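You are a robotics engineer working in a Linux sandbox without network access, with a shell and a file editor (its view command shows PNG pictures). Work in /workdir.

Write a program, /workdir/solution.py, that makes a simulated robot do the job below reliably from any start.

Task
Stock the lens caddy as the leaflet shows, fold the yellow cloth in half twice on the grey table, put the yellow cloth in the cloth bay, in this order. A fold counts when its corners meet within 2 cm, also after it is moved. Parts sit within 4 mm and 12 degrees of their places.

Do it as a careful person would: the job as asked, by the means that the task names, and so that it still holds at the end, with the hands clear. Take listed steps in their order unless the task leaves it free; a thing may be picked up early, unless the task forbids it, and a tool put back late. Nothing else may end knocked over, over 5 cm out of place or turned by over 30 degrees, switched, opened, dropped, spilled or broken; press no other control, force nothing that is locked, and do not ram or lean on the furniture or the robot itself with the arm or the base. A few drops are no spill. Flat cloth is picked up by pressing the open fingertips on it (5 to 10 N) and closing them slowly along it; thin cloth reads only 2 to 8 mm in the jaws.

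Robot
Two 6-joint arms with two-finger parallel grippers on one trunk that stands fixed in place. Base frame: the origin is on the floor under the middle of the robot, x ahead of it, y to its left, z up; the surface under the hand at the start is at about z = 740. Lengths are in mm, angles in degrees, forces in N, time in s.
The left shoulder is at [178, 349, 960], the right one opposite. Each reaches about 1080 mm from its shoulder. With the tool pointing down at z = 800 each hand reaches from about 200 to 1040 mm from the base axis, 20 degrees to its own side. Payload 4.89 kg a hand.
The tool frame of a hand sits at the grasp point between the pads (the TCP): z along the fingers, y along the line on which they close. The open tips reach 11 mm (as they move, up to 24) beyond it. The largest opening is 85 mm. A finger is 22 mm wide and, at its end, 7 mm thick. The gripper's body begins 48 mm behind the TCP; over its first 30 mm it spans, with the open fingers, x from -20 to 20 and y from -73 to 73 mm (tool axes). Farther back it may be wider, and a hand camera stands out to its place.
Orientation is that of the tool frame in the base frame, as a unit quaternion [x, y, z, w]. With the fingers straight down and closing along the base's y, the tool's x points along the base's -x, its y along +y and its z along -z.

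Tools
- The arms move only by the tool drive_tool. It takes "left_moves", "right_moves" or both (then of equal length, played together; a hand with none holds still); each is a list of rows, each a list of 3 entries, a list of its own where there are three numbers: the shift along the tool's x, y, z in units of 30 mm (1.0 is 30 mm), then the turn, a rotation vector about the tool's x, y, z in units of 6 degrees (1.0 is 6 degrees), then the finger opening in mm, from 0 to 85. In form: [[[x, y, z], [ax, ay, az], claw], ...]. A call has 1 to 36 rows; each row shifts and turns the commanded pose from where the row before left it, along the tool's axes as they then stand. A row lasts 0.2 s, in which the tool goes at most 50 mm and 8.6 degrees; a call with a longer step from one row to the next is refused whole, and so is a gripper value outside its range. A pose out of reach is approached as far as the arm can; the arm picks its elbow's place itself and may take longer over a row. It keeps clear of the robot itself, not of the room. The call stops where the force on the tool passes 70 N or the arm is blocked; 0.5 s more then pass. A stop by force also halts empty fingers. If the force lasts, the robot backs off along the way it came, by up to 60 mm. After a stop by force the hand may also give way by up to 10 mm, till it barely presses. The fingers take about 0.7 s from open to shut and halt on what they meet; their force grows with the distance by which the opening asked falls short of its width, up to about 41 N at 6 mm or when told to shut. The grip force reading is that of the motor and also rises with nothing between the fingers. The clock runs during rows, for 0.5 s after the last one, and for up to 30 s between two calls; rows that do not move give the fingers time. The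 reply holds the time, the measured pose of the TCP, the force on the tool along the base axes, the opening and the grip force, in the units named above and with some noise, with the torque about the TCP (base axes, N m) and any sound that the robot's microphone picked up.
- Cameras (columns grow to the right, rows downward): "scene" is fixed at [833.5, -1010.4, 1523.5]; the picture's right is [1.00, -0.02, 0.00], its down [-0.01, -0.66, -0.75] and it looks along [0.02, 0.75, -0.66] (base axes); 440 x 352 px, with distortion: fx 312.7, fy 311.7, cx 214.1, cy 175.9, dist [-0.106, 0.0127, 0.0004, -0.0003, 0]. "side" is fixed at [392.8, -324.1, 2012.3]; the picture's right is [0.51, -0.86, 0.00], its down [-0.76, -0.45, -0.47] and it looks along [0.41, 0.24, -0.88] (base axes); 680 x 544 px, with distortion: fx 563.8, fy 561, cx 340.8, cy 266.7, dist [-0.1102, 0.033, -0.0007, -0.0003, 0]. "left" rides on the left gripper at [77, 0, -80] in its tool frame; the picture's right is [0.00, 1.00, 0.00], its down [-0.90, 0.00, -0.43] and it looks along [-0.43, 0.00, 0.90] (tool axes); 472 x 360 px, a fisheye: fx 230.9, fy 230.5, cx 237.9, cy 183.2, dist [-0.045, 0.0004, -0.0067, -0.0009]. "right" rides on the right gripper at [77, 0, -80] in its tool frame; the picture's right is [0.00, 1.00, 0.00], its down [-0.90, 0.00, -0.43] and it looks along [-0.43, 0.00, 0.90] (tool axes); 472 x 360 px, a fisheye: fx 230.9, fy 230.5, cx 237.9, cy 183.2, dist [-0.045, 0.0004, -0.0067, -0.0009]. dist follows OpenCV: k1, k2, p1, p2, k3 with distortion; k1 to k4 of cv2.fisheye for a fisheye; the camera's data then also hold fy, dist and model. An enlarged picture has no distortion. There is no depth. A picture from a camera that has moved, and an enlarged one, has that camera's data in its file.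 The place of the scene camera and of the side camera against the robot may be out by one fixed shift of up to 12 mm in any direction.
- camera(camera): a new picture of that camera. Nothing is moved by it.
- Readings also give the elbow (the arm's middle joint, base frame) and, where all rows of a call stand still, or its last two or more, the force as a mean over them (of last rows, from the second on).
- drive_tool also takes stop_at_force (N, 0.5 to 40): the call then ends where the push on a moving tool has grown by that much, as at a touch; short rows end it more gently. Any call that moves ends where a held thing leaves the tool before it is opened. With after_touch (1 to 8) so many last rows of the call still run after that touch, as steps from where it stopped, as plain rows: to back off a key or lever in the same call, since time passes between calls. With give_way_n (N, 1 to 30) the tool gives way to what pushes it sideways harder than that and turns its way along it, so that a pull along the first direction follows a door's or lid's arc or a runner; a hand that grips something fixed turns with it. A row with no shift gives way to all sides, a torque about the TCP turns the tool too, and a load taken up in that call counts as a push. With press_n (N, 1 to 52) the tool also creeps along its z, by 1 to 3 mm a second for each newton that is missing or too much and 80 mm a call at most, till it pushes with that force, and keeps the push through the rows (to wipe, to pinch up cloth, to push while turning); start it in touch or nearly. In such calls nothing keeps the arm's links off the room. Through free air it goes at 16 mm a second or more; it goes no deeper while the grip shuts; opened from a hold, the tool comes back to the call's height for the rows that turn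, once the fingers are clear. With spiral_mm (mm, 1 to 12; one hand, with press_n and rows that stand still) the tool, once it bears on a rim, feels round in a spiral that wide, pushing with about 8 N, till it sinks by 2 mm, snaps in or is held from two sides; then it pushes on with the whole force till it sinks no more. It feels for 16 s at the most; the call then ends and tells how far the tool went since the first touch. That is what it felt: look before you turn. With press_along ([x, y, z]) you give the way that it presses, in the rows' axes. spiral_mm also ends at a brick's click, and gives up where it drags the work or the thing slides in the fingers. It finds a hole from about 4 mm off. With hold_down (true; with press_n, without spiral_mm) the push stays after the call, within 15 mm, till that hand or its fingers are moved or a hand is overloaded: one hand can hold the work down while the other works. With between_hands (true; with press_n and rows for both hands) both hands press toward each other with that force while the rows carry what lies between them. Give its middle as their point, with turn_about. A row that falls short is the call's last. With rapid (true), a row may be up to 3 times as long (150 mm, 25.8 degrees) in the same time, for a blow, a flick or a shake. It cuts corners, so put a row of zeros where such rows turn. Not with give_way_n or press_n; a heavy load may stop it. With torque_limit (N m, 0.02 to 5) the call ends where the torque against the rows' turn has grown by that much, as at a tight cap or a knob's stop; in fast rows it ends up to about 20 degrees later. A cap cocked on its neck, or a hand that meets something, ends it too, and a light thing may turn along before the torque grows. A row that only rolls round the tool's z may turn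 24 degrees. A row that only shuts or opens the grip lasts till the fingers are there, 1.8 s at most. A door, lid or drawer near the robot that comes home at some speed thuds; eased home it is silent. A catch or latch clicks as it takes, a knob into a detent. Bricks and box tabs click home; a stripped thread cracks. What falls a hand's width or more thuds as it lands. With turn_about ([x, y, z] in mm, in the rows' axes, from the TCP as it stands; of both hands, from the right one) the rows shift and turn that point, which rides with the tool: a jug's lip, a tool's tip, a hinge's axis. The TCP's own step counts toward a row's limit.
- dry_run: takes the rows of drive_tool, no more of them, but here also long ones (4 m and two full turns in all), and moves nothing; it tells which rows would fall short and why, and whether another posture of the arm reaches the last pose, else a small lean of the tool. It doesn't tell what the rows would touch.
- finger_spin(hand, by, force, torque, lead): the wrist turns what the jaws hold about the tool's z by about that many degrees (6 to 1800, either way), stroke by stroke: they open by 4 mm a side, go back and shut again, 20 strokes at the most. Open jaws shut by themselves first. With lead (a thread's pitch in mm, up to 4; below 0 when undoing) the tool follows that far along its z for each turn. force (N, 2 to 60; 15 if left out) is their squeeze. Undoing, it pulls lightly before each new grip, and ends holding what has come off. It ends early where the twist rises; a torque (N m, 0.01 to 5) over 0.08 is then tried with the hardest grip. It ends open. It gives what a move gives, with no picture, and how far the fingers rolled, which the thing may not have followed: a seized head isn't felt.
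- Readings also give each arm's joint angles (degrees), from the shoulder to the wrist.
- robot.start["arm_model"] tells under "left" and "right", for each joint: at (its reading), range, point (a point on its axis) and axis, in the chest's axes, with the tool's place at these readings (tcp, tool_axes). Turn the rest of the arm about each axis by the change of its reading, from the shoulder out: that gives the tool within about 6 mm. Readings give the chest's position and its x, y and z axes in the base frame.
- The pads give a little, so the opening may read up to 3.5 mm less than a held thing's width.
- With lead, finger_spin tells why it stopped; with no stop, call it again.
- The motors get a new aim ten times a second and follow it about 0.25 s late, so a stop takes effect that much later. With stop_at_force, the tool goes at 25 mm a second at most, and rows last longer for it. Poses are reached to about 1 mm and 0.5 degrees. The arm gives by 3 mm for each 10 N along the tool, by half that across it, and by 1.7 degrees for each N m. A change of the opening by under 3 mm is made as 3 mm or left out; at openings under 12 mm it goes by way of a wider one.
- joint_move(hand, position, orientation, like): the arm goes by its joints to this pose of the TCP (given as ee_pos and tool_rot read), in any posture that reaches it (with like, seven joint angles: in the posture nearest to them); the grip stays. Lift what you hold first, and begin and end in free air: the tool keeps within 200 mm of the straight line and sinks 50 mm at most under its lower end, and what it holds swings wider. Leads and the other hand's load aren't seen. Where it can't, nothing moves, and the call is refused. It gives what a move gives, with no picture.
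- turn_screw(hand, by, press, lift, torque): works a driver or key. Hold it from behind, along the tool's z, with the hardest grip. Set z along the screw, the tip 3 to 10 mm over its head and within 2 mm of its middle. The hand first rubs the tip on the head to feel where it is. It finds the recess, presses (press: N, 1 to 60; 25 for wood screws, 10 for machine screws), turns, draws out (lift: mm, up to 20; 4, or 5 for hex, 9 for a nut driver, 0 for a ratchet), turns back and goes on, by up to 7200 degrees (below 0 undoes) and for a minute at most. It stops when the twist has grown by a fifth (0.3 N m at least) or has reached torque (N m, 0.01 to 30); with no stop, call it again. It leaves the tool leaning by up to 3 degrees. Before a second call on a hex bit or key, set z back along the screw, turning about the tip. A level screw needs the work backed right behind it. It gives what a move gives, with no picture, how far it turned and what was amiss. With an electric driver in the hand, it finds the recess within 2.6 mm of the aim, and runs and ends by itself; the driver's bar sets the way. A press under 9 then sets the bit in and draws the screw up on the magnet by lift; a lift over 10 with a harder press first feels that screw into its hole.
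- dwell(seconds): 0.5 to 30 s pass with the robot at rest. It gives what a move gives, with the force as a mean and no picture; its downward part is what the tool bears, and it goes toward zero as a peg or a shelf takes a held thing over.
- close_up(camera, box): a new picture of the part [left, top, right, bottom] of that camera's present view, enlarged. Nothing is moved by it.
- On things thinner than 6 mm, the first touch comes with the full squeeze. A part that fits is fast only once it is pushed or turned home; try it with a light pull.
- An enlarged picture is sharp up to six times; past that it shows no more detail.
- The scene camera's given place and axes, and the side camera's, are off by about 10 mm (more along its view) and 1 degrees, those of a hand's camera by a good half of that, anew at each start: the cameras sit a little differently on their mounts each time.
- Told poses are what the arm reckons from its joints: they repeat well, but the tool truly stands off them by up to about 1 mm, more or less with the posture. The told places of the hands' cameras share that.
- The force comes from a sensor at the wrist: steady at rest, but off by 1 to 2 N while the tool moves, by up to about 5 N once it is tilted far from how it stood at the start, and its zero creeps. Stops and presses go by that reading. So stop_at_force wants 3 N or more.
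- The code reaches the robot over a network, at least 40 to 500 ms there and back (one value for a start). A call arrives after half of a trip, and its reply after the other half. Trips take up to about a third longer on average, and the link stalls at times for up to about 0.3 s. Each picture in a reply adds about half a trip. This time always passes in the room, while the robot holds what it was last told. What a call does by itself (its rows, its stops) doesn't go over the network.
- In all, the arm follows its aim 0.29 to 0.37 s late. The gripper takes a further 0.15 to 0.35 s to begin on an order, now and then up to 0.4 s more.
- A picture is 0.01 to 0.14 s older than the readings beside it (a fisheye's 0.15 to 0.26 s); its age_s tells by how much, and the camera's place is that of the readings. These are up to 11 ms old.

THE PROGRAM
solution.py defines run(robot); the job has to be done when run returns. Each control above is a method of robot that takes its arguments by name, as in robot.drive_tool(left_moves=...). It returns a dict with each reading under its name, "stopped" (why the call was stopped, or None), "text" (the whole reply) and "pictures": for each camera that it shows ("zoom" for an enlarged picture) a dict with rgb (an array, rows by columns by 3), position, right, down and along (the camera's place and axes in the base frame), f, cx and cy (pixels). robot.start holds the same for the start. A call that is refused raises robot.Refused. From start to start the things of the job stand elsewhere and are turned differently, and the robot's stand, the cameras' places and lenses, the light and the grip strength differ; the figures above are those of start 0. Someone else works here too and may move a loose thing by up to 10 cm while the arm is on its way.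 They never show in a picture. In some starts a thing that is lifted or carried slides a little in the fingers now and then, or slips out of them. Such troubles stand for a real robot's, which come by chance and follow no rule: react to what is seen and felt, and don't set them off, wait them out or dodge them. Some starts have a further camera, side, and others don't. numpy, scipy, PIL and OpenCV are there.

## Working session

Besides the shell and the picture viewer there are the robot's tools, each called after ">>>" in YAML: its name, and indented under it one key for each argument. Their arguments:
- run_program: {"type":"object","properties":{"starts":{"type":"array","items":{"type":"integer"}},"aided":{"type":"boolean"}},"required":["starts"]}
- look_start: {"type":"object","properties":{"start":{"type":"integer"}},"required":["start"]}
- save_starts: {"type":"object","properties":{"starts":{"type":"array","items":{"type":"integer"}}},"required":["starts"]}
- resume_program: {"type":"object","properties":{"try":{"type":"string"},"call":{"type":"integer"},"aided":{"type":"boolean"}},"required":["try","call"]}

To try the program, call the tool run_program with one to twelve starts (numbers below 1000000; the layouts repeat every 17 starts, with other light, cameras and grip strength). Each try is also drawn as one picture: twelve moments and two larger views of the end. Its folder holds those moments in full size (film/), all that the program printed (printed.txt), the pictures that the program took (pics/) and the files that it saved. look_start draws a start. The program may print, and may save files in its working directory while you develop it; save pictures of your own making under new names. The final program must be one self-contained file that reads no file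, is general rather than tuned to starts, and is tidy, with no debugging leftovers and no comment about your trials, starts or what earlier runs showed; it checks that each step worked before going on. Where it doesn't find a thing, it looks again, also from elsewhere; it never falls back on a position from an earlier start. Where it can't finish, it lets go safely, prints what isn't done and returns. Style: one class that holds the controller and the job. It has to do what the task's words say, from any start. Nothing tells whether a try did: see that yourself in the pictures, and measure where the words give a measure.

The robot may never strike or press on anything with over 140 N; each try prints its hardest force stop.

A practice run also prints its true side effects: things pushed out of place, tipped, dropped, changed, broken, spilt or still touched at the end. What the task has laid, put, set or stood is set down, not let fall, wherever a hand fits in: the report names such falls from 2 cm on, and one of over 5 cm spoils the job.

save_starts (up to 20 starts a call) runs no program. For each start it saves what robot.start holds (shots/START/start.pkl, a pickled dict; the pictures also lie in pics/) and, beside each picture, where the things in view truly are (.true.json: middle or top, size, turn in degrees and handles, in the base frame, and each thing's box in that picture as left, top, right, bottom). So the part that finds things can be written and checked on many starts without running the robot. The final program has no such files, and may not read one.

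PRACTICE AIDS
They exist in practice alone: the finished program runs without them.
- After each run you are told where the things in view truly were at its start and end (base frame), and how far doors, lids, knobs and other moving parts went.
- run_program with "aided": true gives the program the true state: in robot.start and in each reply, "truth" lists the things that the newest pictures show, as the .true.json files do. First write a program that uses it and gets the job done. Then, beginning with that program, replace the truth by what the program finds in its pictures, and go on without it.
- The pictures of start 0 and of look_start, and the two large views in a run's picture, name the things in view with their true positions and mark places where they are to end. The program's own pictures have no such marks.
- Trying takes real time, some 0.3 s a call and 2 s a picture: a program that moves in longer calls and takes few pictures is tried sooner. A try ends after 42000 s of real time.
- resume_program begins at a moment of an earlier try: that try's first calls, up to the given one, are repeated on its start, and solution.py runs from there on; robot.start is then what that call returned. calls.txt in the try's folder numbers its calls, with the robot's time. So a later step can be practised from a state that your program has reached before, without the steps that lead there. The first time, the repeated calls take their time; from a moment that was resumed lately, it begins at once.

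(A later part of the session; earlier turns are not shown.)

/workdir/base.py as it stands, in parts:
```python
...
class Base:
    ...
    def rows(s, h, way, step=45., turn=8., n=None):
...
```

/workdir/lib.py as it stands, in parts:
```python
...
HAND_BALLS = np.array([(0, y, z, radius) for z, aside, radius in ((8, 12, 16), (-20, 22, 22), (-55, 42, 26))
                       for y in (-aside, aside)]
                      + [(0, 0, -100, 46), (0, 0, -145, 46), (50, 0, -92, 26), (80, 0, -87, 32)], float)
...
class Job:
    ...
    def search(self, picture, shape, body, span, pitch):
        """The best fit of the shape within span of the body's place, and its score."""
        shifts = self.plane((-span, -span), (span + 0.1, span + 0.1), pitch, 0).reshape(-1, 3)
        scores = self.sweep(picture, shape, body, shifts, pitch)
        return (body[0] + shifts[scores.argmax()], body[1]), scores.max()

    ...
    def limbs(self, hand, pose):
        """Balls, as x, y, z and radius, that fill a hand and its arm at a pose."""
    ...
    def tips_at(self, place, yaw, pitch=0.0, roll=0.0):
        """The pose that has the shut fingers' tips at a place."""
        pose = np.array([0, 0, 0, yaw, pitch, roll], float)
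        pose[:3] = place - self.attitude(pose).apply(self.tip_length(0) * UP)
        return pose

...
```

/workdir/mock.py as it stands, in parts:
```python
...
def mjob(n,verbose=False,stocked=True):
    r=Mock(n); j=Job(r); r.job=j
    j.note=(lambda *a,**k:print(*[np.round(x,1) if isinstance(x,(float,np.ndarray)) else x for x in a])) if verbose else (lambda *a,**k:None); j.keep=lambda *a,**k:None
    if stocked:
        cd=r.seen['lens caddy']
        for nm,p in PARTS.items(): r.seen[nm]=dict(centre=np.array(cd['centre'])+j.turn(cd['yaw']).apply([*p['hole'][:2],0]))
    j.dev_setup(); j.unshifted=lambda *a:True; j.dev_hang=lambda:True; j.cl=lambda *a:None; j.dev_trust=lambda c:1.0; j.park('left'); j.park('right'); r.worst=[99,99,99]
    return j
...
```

```bash
cd /workdir; head -3 runs/044_start7/log.txt | cut -c1-400; grep DRY runs/044_start7/log.txt | cut -c18-260 | sed 's/time_s[^|]*|//' | awk '{k=$0; sub(/^ *DRYL? [-0-9]+ [-0-9]+ [-0-9]+ [-0-9]+ [-0-9]+ /,"",k); c[k]++; if(c[k]<=1) print $0; else print $1,$2,$3,$4,$5,$6, substr(k,1,12)}' | head -120
```

```text
    0    0.0 c0  cwd /workdir/runs/044_start7 False ['stopped', 'text', 'time_s', 'left_ee_pos', 'left_tool_rot', 'left_force', 'left_moment', 'left_gripper_width']
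   12    6.3 c2  at [599.9,-250.2,999.3,89.8,-0.0,0.0] [3.8, 11.1, 0.0, 99.1, 110.3, 90.0, -86.2]
   13    6.3 c3  DRY 407 -180 30 -30 42 every row is in reach
DRY 407 -180 30 -30 42 every row is in reach
DRY 407 -180 30 0 -13 every row is
DRY 407 -180 30 30 -48 every row is
DRY 407 -180 45 -30 51 every row is
DRY 407 -180 45 0 -11 right hand would fall short: row 16 (row 16: the arm would meet the robot's body; short by 13.0 mm and 0.0 degrees; no clear posture reaches the last pose from here; it does with the tool turned by [-11.0, 0.0, -11.0] deg
DRY 407 -180 45 30 -59 right hand would fall short: row 8, 9, 10, 11, 12, 13, 14, 15, 16 (row 8: the arm would meet the robot's body; short by 29.0 mm and 6.0 degrees; no clear posture reaches the last pose from here; it does with the tool tur
DRY 407 -240 30 -30 -5 every row is
DRY 407 -240 30 0 -57 every row is
 DRY 407 -240 30 30 -87 right hand would fall short: row 8, 9, 10, 11, 12, 13, 14, 15, 16 (row 8: the arm would meet the robot's body; short by 4.0 mm and 1.0 degrees; no clear posture reaches the last pose from here; it does with the tool tur
DRY 407 -240 45 -30 6 every row is
 DRY 407 -240 45 0 -51 right hand would fall short: row 8, 9, 10, 11, 12, 13, 14, 15, 16 (row 8: the arm would meet the robot's body; short by 27.0 mm and 5.0 degrees; no clear posture reaches the last pose from here; it does with the tool tur
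 DRY 407 -240 45 30 -99 right hand would fall short: row 7, 8, 9, 10, 11, 12, 13, 14, 15, 16 (row 7: the arm would meet the robot's body; short by 15.0 mm and 3.0 degrees; another posture of the arm reaches the last pose)
DRY 407 -300 30 -30 -45 every row is
 DRY 407 -300 30 0 -94 right hand would fall short: row 8, 9, 10, 11, 12, 13, 14, 15, 16 (row 8: the arm would meet the robot's body; short by 12.0 mm and 1.0 degrees; no clear posture reaches the last pose from here; it does with the tool tur
 DRY 407 -300 30 30 -116 right hand would fall short: row 8, 9, 10, 11, 12, 13, 14, 15, 16 (row 8: the arm would meet the robot's body; short by 15.0 mm and 2.0 degrees; another posture of the arm reaches the last pose)
DRY 407 -300 45 -30 -32 every row is
 DRY 407 -300 45 0 -83 right hand would fall short: row 7, 8, 9, 10, 11, 12, 13, 14, 15, 16 (row 7: the arm would meet the robot's body; short by 18.0 mm and 3.0 degrees; another posture of the arm reaches the last pose)
 DRY 407 -300 45 30 -100 right hand would fall short: row 7, 8, 9, 10, 11, 12, 13, 14, 15, 16 (row 7: the arm would meet the robot's body; short by 23.0 mm and 5.0 degrees; no clear posture reaches the last pose from here; it does with the too
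 DRY 407 -360 30 -30 -78 right hand would fall short: row 9, 10, 11, 12, 13, 14, 15, 16 (row 9: the arm would meet the robot's body; short by 15.0 mm and 0.0 degrees; no clear posture reaches the last pose from here; it does with the tool turn
 DRY 407 -360 30 0 -122 right hand would fall short: row 8, 9, 10, 11, 12, 13, 14, 15, 16 (row 8: the arm would meet the robot's body; short by 26.0 mm and 3.0 degrees; another posture of the arm reaches the last pose)
 DRY 407 -360 30 30 -100 right hand would fall short: row 8, 9, 10, 11, 12, 13, 14, 15, 16 (row 8: the arm would meet the robot's body; short by 20.0 mm and 3.0 degrees; another posture of the arm reaches the last pose)
 DRY 407 -360 45 -30 -60 right hand would fall short: row 8, 9, 10, 11, 12, 13, 14, 15, 16 (row 8: the arm would meet the robot's body; short by 34.0 mm and 7.0 degrees; no clear posture reaches the last pose from here; it does with the tool t
 DRY 407 -360 45 0 -107 right hand would fall short: row 7, 8, 9, 10, 11, 12, 13, 14, 15, 16 (row 7: the arm would meet the robot's body; short by 30.0 mm and 5.0 degrees; no clear posture reaches the last pose from here; it does with the tool
 DRY 407 -360 45 30 -100 right hand would fall short: row 7, 8, 9, 10, 11, 12, 13, 14, 15, 16 (row 7: the arm would meet the robot's body; short by 29.0 mm and 6.0 degrees; another posture of the arm reaches the last pose)
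DRY 457 -180 30 -30 77 every row is
DRY 457 -180 30 0 24 every row is
DRY 457 -180 30 30 -4 every row is
DRY 457 -180 45 -30 81 every row is
 DRY 457 -180 45 0 20 right hand would fall short: row 16 (row 16: the arm would meet the robot's body; short by 4.0 mm and 0.0 degrees; no clear posture reaches the last pose from here; it does with the tool turned by [-11.0, 0.0, -11.0] degr
 DRY 457 -180 45 30 -23 right hand would fall short: row 15, 16 (row 15: the arm would meet the robot's body; short by 7.0 mm and 0.0 degrees; no clear posture reaches the last pose from here; it does with the tool turned by [8.0, -13.0, 0.0] 
DRY 457 -240 30 -30 35 every row is
DRY 457 -240 30 0 -14 every row is
DRY 457 -240 30 30 -37 every row is
DRY 457 -240 45 -30 40 every row is
 DRY 457 -240 45 0 -18 right hand would fall short: row 16 (row 16: the arm would meet the robot's body; short by 7.0 mm and 0.0 degrees; no clear posture reaches the last pose from here; it does with the tool turned by [0.0, -15.0, 0.0] degre
 DRY 457 -240 45 30 -57 right hand would fall short: row 8, 9, 10, 11, 12, 13, 14, 15, 16 (row 8: the arm would meet the robot's body; short by 17.0 mm and 4.0 degrees; no clear posture reaches the last pose from here; it does with the tool tu
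DRY 457 -300 30 -30 -1 every row is
DRY 457 -300 30 0 -46 every row is
DRY 457 -300 30 30 -60 every row is
DRY 457 -300 45 -30 5 every row is
 DRY 457 -300 45 0 -49 right hand would fall short: row 8, 9, 10, 11, 12, 13, 14, 15, 16 (row 8: the arm would meet the robot's body; short by 18.0 mm and 4.0 degrees; no clear posture reaches the last pose from here; it does with the tool tur
 DRY 457 -300 45 30 -85 right hand would fall short: row 8, 9, 10, 11, 12, 13, 14, 15, 16 (row 8: the arm would meet the robot's body; short by 28.0 mm and 7.0 degrees; no clear posture reaches the last pose from here; it does with the tool tu
DRY 457 -360 30 -30 -29 every row is
 DRY 457 -360 30 0 -69 right hand would fall short: row 10, 11, 12, 13, 14, 15, 16 (row 10: the arm would meet the robot's body; short by 15.0 mm and 0.0 degrees; another posture of the arm reaches the last pose)
 DRY 457 -360 30 30 -70 right hand would fall short: row 12, 13, 14, 15, 16 (row 12: the arm would meet the robot's body; short by 8.0 mm and 0.0 degrees; no clear posture reaches the last pose from here; it does with the tool turned by [-13.0
DRY 457 -360 45 -30 -22 every row is
 DRY 457 -360 45 0 -73 right hand would fall short: row 7, 8, 9, 10, 11, 12, 13, 14, 15, 16 (row 7: the arm would meet the robot's body; short by 5.0 mm and 1.0 degrees; another posture of the arm reaches the last pose)
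 DRY 457 -360 45 30 -100 right hand would fall short: row 8, 9, 10, 11, 12, 13, 14, 15, 16 (row 8: the arm would meet the robot's body; short by 30.0 mm and 7.0 degrees; no clear posture reaches the last pose from here; it does with the tool t
DRY 507 -180 30 -30 114 every row is
DRY 507 -180 30 0 65 every row is
DRY 507 -180 30 30 42 every row is
DRY 507 -180 45 -30 116 every row is
DRY 507 -180 45 0 55 every row is
DRY 507 -180 45 30 19 every row is
DRY 507 -240 30 -30 76 every row is
DRY 507 -240 30 0 31 every row is
DRY 507 -240 30 30 14 every row is
DRY 507 -240 45 -30 77 every row is
DRY 507 -240 45 0 20 every row is
DRY 507 -240 45 30 -10 every row is
DRY 507 -300 30 -30 44 every row is
DRY 507 -300 30 0 3 every row is
DRY 507 -300 30 30 -5 every row is
DRY 507 -300 45 -30 45 every row is
DRY 507 -300 45 0 -9 every row is
 DRY 507 -300 45 30 -32 right hand would fall short: row 16 (row 16: the arm would meet the robot's body; short by 9.0 mm and 0.0 degrees; no clear posture reaches the last pose from here; it does with the tool turned by [-12.0, 5.0, -8.0] deg
DRY 507 -360 30 -30 20 every row is
DRY 507 -360 30 0 -15 every row is
DRY 507 -360 30 30 -14 every row is
DRY 507 -360 45 -30 19 every row is
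 DRY 507 -360 45 0 -29 right hand would fall short: row 13, 14, 15, 16 (row 13: the arm would meet the robot's body; short by 5.0 mm and 0.0 degrees; no clear posture reaches the last pose from here; it does with the tool turned by [0.0, -15.0
DRY 507 -360 45 30 -100 every row is
DRYL 407 100 45 -30 119 every row is
 DRYL 407 100 45 0 50 left hand would fall short: row 16 (row 16: the arm would meet the robot's body; short by 5.0 mm and 0.0 degrees; no clear posture reaches the last pose from here; it does with the tool turned by [0.0, 15.0, 0.0] degrees 
 DRYL 407 100 45 30 -2 left hand would fall short: row 15, 16 (row 15: the arm would meet the robot's body; short by 4.0 mm and 0.0 degrees; no clear posture reaches the last pose from here; it does with the tool turned by [8.0, 13.0, 0.0] deg
DRYL 407 0 45 -30 211 every row is
DRYL 407 0 45 0 135 every row is
 DRYL 407 0 45 30 79 left hand would fall short: row 16 (row 16: the arm would meet the robot's body; short by 14.0 mm and 0.0 degrees; no clear posture reaches the last pose from here; it does with the tool turned by [8.0, 13.0, 0.0] degrees 
 DRYL 407 -150 45 -30 231 left hand would fall short: row 9, 10, 11, 12, 13, 14, 15, 16 (row 9: the arm would meet the other arm; short by 14.0 mm and 0.0 degrees; no clear posture reaches the last pose from here; it does with the tool turned 
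DRYL 407 -150 45 0 273 every row is
 DRYL 407 -150 45 30 212 left hand would fall short: row 16 (row 16: the arm would meet the robot's body; short by 4.0 mm and 0.0 degrees; no clear posture reaches the last pose from here; it does with the tool turned by [8.0, 13.0, 0.0] degre
 DRYL 407 -300 45 -30 82 left hand would fall short: row 8, 9, 10, 11, 12, 13, 14, 15, 16 (row 8: the arm would meet the other arm; short by 38.0 mm and 4.0 degrees; no clear posture reaches the last pose from here; it does with the tool turne
 DRYL 407 -300 45 0 171 left hand would fall short: row 8, 9, 10, 11, 12, 13, 14, 15, 16 (row 8: the arm would meet the other arm; short by 31.0 mm and 3.0 degrees; no clear posture reaches the last pose from here; it does with the tool turned
DRYL 407 -300 45 30 235 every row is
DRYL 507 100 45 -30 174 every row is
DRYL 507 100 45 0 109 every row is
DRYL 507 100 45 30 66 every row is
DRYL 507 0 45 -30 256 every row is
DRYL 507 0 45 0 185 every row is
DRYL 507 0 45 30 137 every row is
DRYL 507 -150 45 -30 197 every row is
DRYL 507 -150 45 0 274 every row is
DRYL 507 -150 45 30 258 every row is
DRYL 507 -300 45 -30 55 every row is
DRYL 507 -300 45 0 139 every row is
DRYL 507 -300 45 30 198 every row is
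DRYL 607 100 45 -30 242 every row is
DRYL 607 100 45 0 180 every row is
DRYL 607 100 45 30 147 every row is
DRYL 607 0 45 -30 272 every row is
DRYL 607 0 45 0 248 every row is
DRYL 607 0 45 30 207 every row is
DRYL 607 -150 45 -30 150 every row is
DRYL 607 -150 45 0 223 every row is
DRYL 607 -150 45 30 272 every row is
  DRYL 607 -300 45 -30 17 left hand would fall short: row 8, 9 (row 8: the arm would meet the other arm; short by 15.0 mm and 2.0 degrees; another posture of the arm reaches the last pose)
DRYL 607 -300 45 0 96 every row is
DRYL 607 -300 45 30 150 every row is
```

```bash
cd /workdir; grep -l "free_corners" -r --include=*.py . | grep -v runs/ | head; grep -l free_corners runs/*/solution.py 2>/dev/null | head -3; ls runs/033_start1 | head -20; f=$(grep -l "def free_corners" runs/*/*.py *.py 2>/dev/null | tail -1); echo $f; [ -n "$f" ] && awk '/def free_corners/,/def stow|def fold_again/' $f | head -90
```

```text
runs/026_start1/solution.py
runs/027_start1/solution.py
runs/028_start1/solution.py
calls.txt
film
film.png
k001_cloth.pkl
k009_cloth.pkl
log.txt
n002_hang_scene.jpg
n003_free.jpg
n004_free.jpg
n005_apex_scene.jpg
n006_free.jpg
n007_free.jpg
n008_apex_scene.jpg
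n010_free_scene.jpg
n011_free_side.jpg
pics
printed.txt
solution.py
state_369.6.pkl
state_386.8.pkl
runs/040_start9/solution.py
    def free_corners(self, beyond):
        """The corners of the cloth on the table, at least so far ahead of the hands, from right to left; or None."""
        turn, corners = self.turn(self.facing), []
        for hand in sorted(self.pinched, key=lambda hand: self.pinched[hand]["side"]):
            local = self.plane((beyond, -70), (220, 90), 1.0, 0) * [1, self.pinched[hand]["side"], 1]
            grid = np.r_[self.tips(hand)[:2], TABLE_Z + 2] + turn.apply(local.reshape(-1, 3)).reshape(local.shape)
            picture = self.look(hand)
            mask = self.cloth_mask(picture, self.project(picture, grid), 300)
            if mask is None:
                return None
            ahead, aside = np.nonzero(mask)
            far = ahead + aside >= (ahead + aside).max() - 2
            corners.append(grid[ahead[far], aside[far], :2].mean(0))
            self.note("free", picture=picture, marks=np.r_[corners[-1], TABLE_Z + 2])
        self.dev_free(corners)
        return np.array(corners) if abs(np.linalg.norm(corners[0] - corners[1]) - CLOTH) < 40 else None

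    def over_corners(self, beyond, steps, **options):
        """Looks for the free corners and takes the held ones through steps, ahead and up, from where they would meet."""
        corners = self.free_corners(beyond)
        if corners is None:
            return False
        heading = self.wrap(self.heading(corners[1] - corners[0]) - 90, self.facing)
        way, span = self.turn(heading).apply([1, 0, 0]), self.hold()[1]
        return self.bring(*[(np.r_[corners.mean(0), TABLE_Z + up] + (ahead - CORNER_GRIP[0]) * way, heading, span)
                            for ahead, up in steps], **options)

    def fold_over(self, cloth):
        """Folds the flat cloth in half. Returns the place near which it lies, and the way to its open side or None.

        It is lifted by the corners of one edge, its free half is laid out on the table,
        and the held corners are brought forward onto the free ones.
        """
        plans, quadrangle = [], self.quadrangle(cloth)
        for corners in np.stack([quadrangle, np.roll(quadrangle, 1, 0)], 1):
            back = self.unit(corners[0] - corners[1])[::-1] * [1, -1]
            back *= np.sign(back @ (cloth["middle"][:2] - corners[0]))
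            plans.append((*self.plan_edge(corners, back), corners, back))
        _, poses, corners, back = min(plans, key=lambda plan: plan[0])
        self.note("fold plan", [p[0] for p in plans], *(poses or {}).values())
        folded = False
        if poses is not None and self.pinch(cloth, poses, self.heading(-back), PINCH, corners.mean(0) + CORNER_GRIP[0] * back):
            middle, span = self.hold()
            half = CLOTH / 2
            arm = half - CORNER_GRIP[0]
            path = [(half + 65, half + arm + 15), (half + 25, half + arm - 10), (15, arm + 12), (-20, arm + 5), (0.25 * arm, 0.95 * arm), (arm, 14)]
            stations = self.plan_lay(self.footprint((45, half + 5), (-half - 10, half + 5)),
                                     [(ahead - arm, up) for ahead, up in path], span,
                                     lambda heading: self.off_line(heading, 90) / 3)
            peel = [(middle + np.r_[aback * back, up], self.facing, span) for aback, up in ((100, 130), (130, half + arm + 10))]
            self.cl("taken")
            folded = (stations is not None and self.bring(*peel, stations[0], step=28.0, rest=8) and self.dev_hang()
                      and self.bring(*stations[1:5], step=16.0, rest=2)
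                      and self.over_corners(35, [(-0.25 * arm, 0.65 * arm), (6, 26)], step=12.0, rest=2)
                      and self.over_corners(-25, [(5, 19), (0, 10)], step=6.0))
            self.cl("placed")
        if not self.pinched:
            return cloth["middle"], None
        way = self.turn(self.facing).apply([1, 0, 0])
        return self.unpinch(True) - 50 * way, way[:2] if folded else None

    def halve(self, cloth, places, line, opening, half):
        """Folds the cloth by lifting it along the line of the fold and laying both halves out together.

        Returns the place near which it then lies, and the way to its new fold or None.
        """
        middle, depth = np.mean(places, 0), half - opening / 2
        if len(places) > 1:
            choices = [dict(zip(HANDS, sorted(places, key=lambda place: -place[1])))]
        else:
            choices = [{"right": middle}, {"left": middle}]
        plans = [self.easiest({hand: self.ridge_options(hand, place, middle - place if len(places) > 1 else line, opening)
                               for hand, place in choice.items()}, (0, HOVER, depth + 25)) for choice in choices]
        poses = min(plans, key=lambda plan: plan[0])[1]
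        way = np.array([line[1], -line[0], 0])
        self.note("halve", [plan[0] for plan in plans], *(poses or {}).values(), way)
        folded = False
        if poses is not None and self.pinch(cloth, poses, self.heading(way), opening):
            middle, span = self.hold()
            self.cl("taken")
            path = ((0, depth + 25), (-depth / 2 - 50, depth + 20), (depth / 2 - 25, 30), (depth / 2, 12))
            plans = [([(np.r_[middle[:2], TABLE_Z + up] + ahead * way, self.facing, span) for ahead, up in path], way)
                     for way in (way, -way)]
            stations, way = min(plans, key=lambda plan: sum(self.stance(*station)[0] for station in plan[0]) + 3 * plan[1][0])
            folded = (self.bring(*stations[:2], step=14.0, rest=4) and self.dev_hang()
                      and self.bring(*stations[2:], step=12.0, rest=2))
            self.cl("placed")
        if not self.pinched:
            return cloth["middle"], None
        return self.unpinch(False) - depth / 2 * way, way[:2] if folded else None
```

```bash
cd /workdir; ./at.sh 023_start1; cat at.sh; grep -E "CL|SAVED" runs/023_start1/log.txt | cut -c1-220 | tail -8; ls runs/044_start7/film; cat show.sh mont.py v.py
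```

```text
328.2: 131 328.2 s dwell;
369.6: 151 369.6 s dwell;
395.4: 163 395.4 s dwell;
#!/bin/bash
for f in runs/$1/state_*.pkl; do t=${f##*state_}; t=${t%.pkl}; echo "$t: $(grep " $t s" runs/$1/calls.txt | tr '\n' ';')"; done
  198  360.7 c47  CL over [[658, -282, 986], [586, -267, 791], [538, -133, 741], [647, -248, 781]] 988.00 0.15 sides [208.0,208.0,151.0,163.0] diag [311.0,65.0]
  225  365.4 c49  CL apex [[520, -204, 836], [566, -232, 743], [540, -142, 748], [633, -246, 741]] 838.00 0.27 sides [153.0,107.0,94.0,140.0] diag [109.0,68.0]
  241  367.9 c52  CL look [[562, -228, 822], [567, -233, 744], [540, -142, 748], [634, -247, 741]] 825.00 0.26 sides [110.0,78.0,95.0,141.0] diag [116.0,69.0]
  253  369.6 c55  SAVED
  283  375.0 c56  CL placed [[587, -304, 765], [589, -259, 744], [526, -190, 748], [656, -241, 741]] 780.00 0.26 sides [96.0,50.0,94.0,140.0] diag [130.0,69.0]
  318  380.2 c58  CL opened [[600, -283, 751], [589, -258, 744], [525, -189, 748], [657, -239, 741]] 778.00 0.26 sides [73.0,28.0,94.0,141.0] diag [120.0,71.0]
  346  393.0 c64  CL STATE 1 [[585, -305, 756], [589, -258, 744], [525, -189, 748], [657, -239, 741]] 778.00 0.27 sides [99.0,49.0,94.0,141.0] diag [131.0,71.0]
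  350  395.4 c67  SAVED
00_0s.png
01_6s.png
02_12s.png
03_12s.png
04_17s.png
05_22s.png
06_27s.png
07_34s.png
08_40s.png
09_40s.png
10_45s.png
11_45s.png
#!/bin/bash
# show.sh run_start [grep -v pattern]
cut -c7-${3:-200} /workdir/runs/$1/log.txt | sed 's/, /,/g; s/\.0\([],]\)/\1/g; s/  */ /g' | grep -vE "${2:-^$}|_scene$|_side$"
import sys,glob,cv2,numpy as np,os
def mont(files,out='/tmp/a.png',cols=3,w=560):
    ims=[]
    for f in files:
        im=cv2.imread(f); s=w/max(im.shape[:2]); im=cv2.resize(im,None,fx=s,fy=s,interpolation=cv2.INTER_CUBIC if s>1 else cv2.INTER_AREA)
        cv2.putText(im,os.path.basename(f)[:-4],(4,14),0,0.5,(0,0,255),1); ims.append(im)
    H=max(i.shape[0] for i in ims)
    ims=[cv2.copyMakeBorder(i,0,H-i.shape[0],0,w-i.shape[1],0) for i in ims]
    while len(ims)%cols: ims.append(ims[0]*0)
    cv2.imwrite(out,np.vstack([np.hstack(ims[i:i+cols]) for i in range(0,len(ims),cols)]))
if __name__=='__main__':
    mont(sys.argv[3:],cols=int(sys.argv[1]),w=int(sys.argv[2]))
# v.py RUN_startS cols size : cloth tiles + jpgs in order
from seq import *
d='runs/'+sys.argv[1]; cols=int(sys.argv[2]); T=int(sys.argv[3]); pat=sys.argv[4] if len(sys.argv)>4 else ''
ts=tiles(d,T,380); fs=sorted(glob.glob(d+'/k*_cloth.pkl')); items=[(os.path.basename(f)[1:4],t) for f,t in zip(fs,ts)]
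for f in sorted(glob.glob(d+'/n*.jpg')):
    if not re.search(pat,os.path.basename(f)): continue
    im=cv2.imread(f)[...,::-1]; k=T/max(im.shape); im=cv2.resize(im,None,fx=k,fy=k,interpolation=cv2.INTER_CUBIC)
    cv2.putText(im,os.path.basename(f)[1:-4],(3,13),0,.45,(255,0,0),1,cv2.LINE_AA); items.append((os.path.basename(f)[1:4],im))
grid([i for _,i in sorted(items,key=lambda x:x[0])],cols)
```

```bash
cd /workdir; cat > t51.py <<'EOF'
from mock import *
import re
j=mjob(7); rows=[]
for l in open('runs/044_start7/log.txt'):
    m=re.search(r'DRY(L?) (\S+) (\S+) (\S+) (\S+) (\S+) (.*)',l)
    if not m: continue
    h='left' if m[1] else 'right'; e,y,lam,psi,sp=map(int,m.groups()[1:6]); t=m[7]
    if 'other arm' in t: continue
    p=j.tips_at(np.array([e-5,y,725.]),*((-90-psi,0,lam) if m[1] else (90+psi,0,-lam)))
    b=j.limbs(h,p); link,fore=b[len(HAND_BALLS)+7,:3],b[len(HAND_BALLS)+13,:3]
    short=re.search(r'row ([\d, ]+) \(.*?short by ([\d.]+)',t)
    rows.append((fore[2],h,e,y,lam,psi,sp,link.astype(int),fore.astype(int),short and (short[1].split(',')[0],short[2])))
for r in sorted(rows,key=lambda r:r[0]):
    if r[6]>-65 and r[8][0]<330: print(*r[1:])
EOF
python3 t51.py
```

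```text
right 507 -300 45 0 -9 [ 243 -296  842] [ 235 -429  842] None
right 457 -300 45 0 -49 [ 193 -294  842] [ 183 -428  842] ('8', '18.0')
left 407 100 45 30 -2 [174 222 842] [228 345 842] ('15', '4.0')
right 507 -240 45 0 20 [ 243 -252  843] [ 266 -384  843] None
left 407 0 45 30 79 [184 140 843] [270 242 843] ('16', '14.0')
right 457 -240 45 0 -18 [ 193 -254  843] [ 221 -385  843] ('16', '7.0')
left 507 100 45 30 66 [270 215 843] [309 343 843] None
right 407 -240 45 0 -51 [ 144 -258  843] [ 178 -388  843] ('8', '27.0')
right 507 -360 45 0 -29 [ 244 -338  844] [ 204 -465  844] ('13', '5.0')
right 507 -180 45 0 55 [ 245 -205  845] [ 293 -331  845] None
left 407 -150 45 30 212 [195   3 845] [304  82 845] ('16', '4.0')
right 457 -180 45 0 20 [ 196 -210  845] [ 251 -332  845] ('16', '4.0')
right 407 -180 45 30 -59 [ 164 -278  846] [ 173 -412  846] ('8', '29.0')
right 457 -180 45 30 -23 [ 214 -277  846] [ 221 -411  846] ('15', '7.0')
right 507 -180 45 30 19 [ 264 -277  846] [ 269 -411  846] None
right 407 -180 45 0 -11 [ 147 -216  847] [ 213 -333  847] ('16', '13.0')
left 407 -300 45 30 235 [ 203 -138  848] [321 -75 848] None
left 507 100 45 0 109 [249 140 848] [321 254 848] None
right 507 -360 45 -30 19 [ 262 -271  849] [ 271 -404  849] None
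right 457 -360 45 -30 -22 [ 211 -272  849] [ 223 -405  849] None
right 407 -360 45 -30 -60 [ 161 -274  850] [ 175 -407  850] ('8', '34.0')
right 507 -240 45 30 -10 [ 260 -320  852] [ 236 -451  852] None
left 407 100 45 0 50 [154 153 853] [244 253 853] ('16', '5.0')
right 457 -240 45 30 -57 [ 210 -316  854] [ 180 -447  854] ('8', '17.0')
right 507 -300 45 -30 45 [ 260 -227  855] [ 294 -356  855] None
right 457 -300 45 -30 5 [ 209 -231  857] [ 250 -358  857] None
right 407 -300 45 -30 -32 [ 159 -236  860] [ 208 -361  860] None
left 407 0 45 0 135 [161  67 861] [267 149 861] None
right 507 -300 45 30 -32 [ 260 -360  861] [ 207 -483  861] ('16', '9.0')
right 507 -240 45 -30 77 [ 260 -181  863] [ 315 -303  863] None
right 457 -240 45 -30 40 [ 210 -187  866] [ 273 -305  866] None
left 407 -150 45 0 273 [170 -70 870] [289  -6 870] None
right 407 -240 45 -30 6 [ 162 -194  871] [ 234 -307  871] None
right 457 -180 45 -30 81 [ 214 -140  875] [ 293 -248  875] None
right 407 -180 45 -30 51 [ 167 -148  882] [ 255 -249  882] None
left 407 100 45 -30 119 [174  80 895] [276 167 895] None
right 507 -300 30 0 3 [ 282 -296  905] [ 276 -429  905] None
right 457 -300 30 0 -46 [ 232 -295  905] [ 224 -429  905] None
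right 507 -240 30 0 31 [ 282 -252  906] [ 302 -385  906] None
right 457 -240 30 0 -14 [ 233 -254  906] [ 255 -386  906] None
right 407 -240 30 0 -57 [ 183 -257  906] [ 210 -388  906] None
right 507 -360 30 0 -15 [ 284 -338  906] [ 251 -468  906] None
left 407 0 45 -30 211 [183 -10 907] [295  62 907] None
right 507 -180 30 0 65 [ 285 -206  907] [ 326 -334  907] None
right 457 -180 30 0 24 [ 236 -210  908] [ 283 -336  908] None
right 407 -180 30 30 -48 [ 199 -260  908] [ 221 -393  908] None
right 457 -180 30 30 -4 [ 249 -258  908] [ 267 -391  908] None
right 507 -180 30 30 42 [ 298 -256  908] [ 314 -389  908] None
right 407 -180 30 0 -13 [ 188 -216  908] [ 242 -338  908] None
right 457 -360 30 -30 -29 [ 247 -290  910] [ 243 -424  910] None
right 507 -360 30 -30 20 [ 297 -291  910] [ 294 -425  910] None
right 507 -240 30 30 14 [ 296 -300  912] [ 288 -434  912] None
right 457 -240 30 30 -37 [ 246 -299  912] [ 236 -433  912] None
right 507 -300 30 -30 44 [ 296 -247  914] [ 317 -379  914] None
right 457 -300 30 -30 -1 [ 246 -249  915] [ 270 -381  915] None
right 407 -300 30 -30 -45 [ 196 -252  916] [ 225 -383  916] None
right 507 -300 30 30 -5 [ 297 -343  917] [ 263 -472  917] None
right 457 -300 30 30 -60 [ 247 -338  919] [ 207 -466  919] None
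right 457 -240 30 -30 35 [ 248 -206  921] [ 295 -331  921] None
right 407 -240 30 -30 -5 [ 200 -211  923] [ 254 -334  923] None
right 507 -360 30 30 -14 [ 300 -385  924] [ 243 -506  924] None
right 457 -180 30 -30 77 [ 252 -159  927] [ 317 -277  927] None
right 407 -180 30 -30 42 [ 205 -165  930] [ 278 -278  930] None
```

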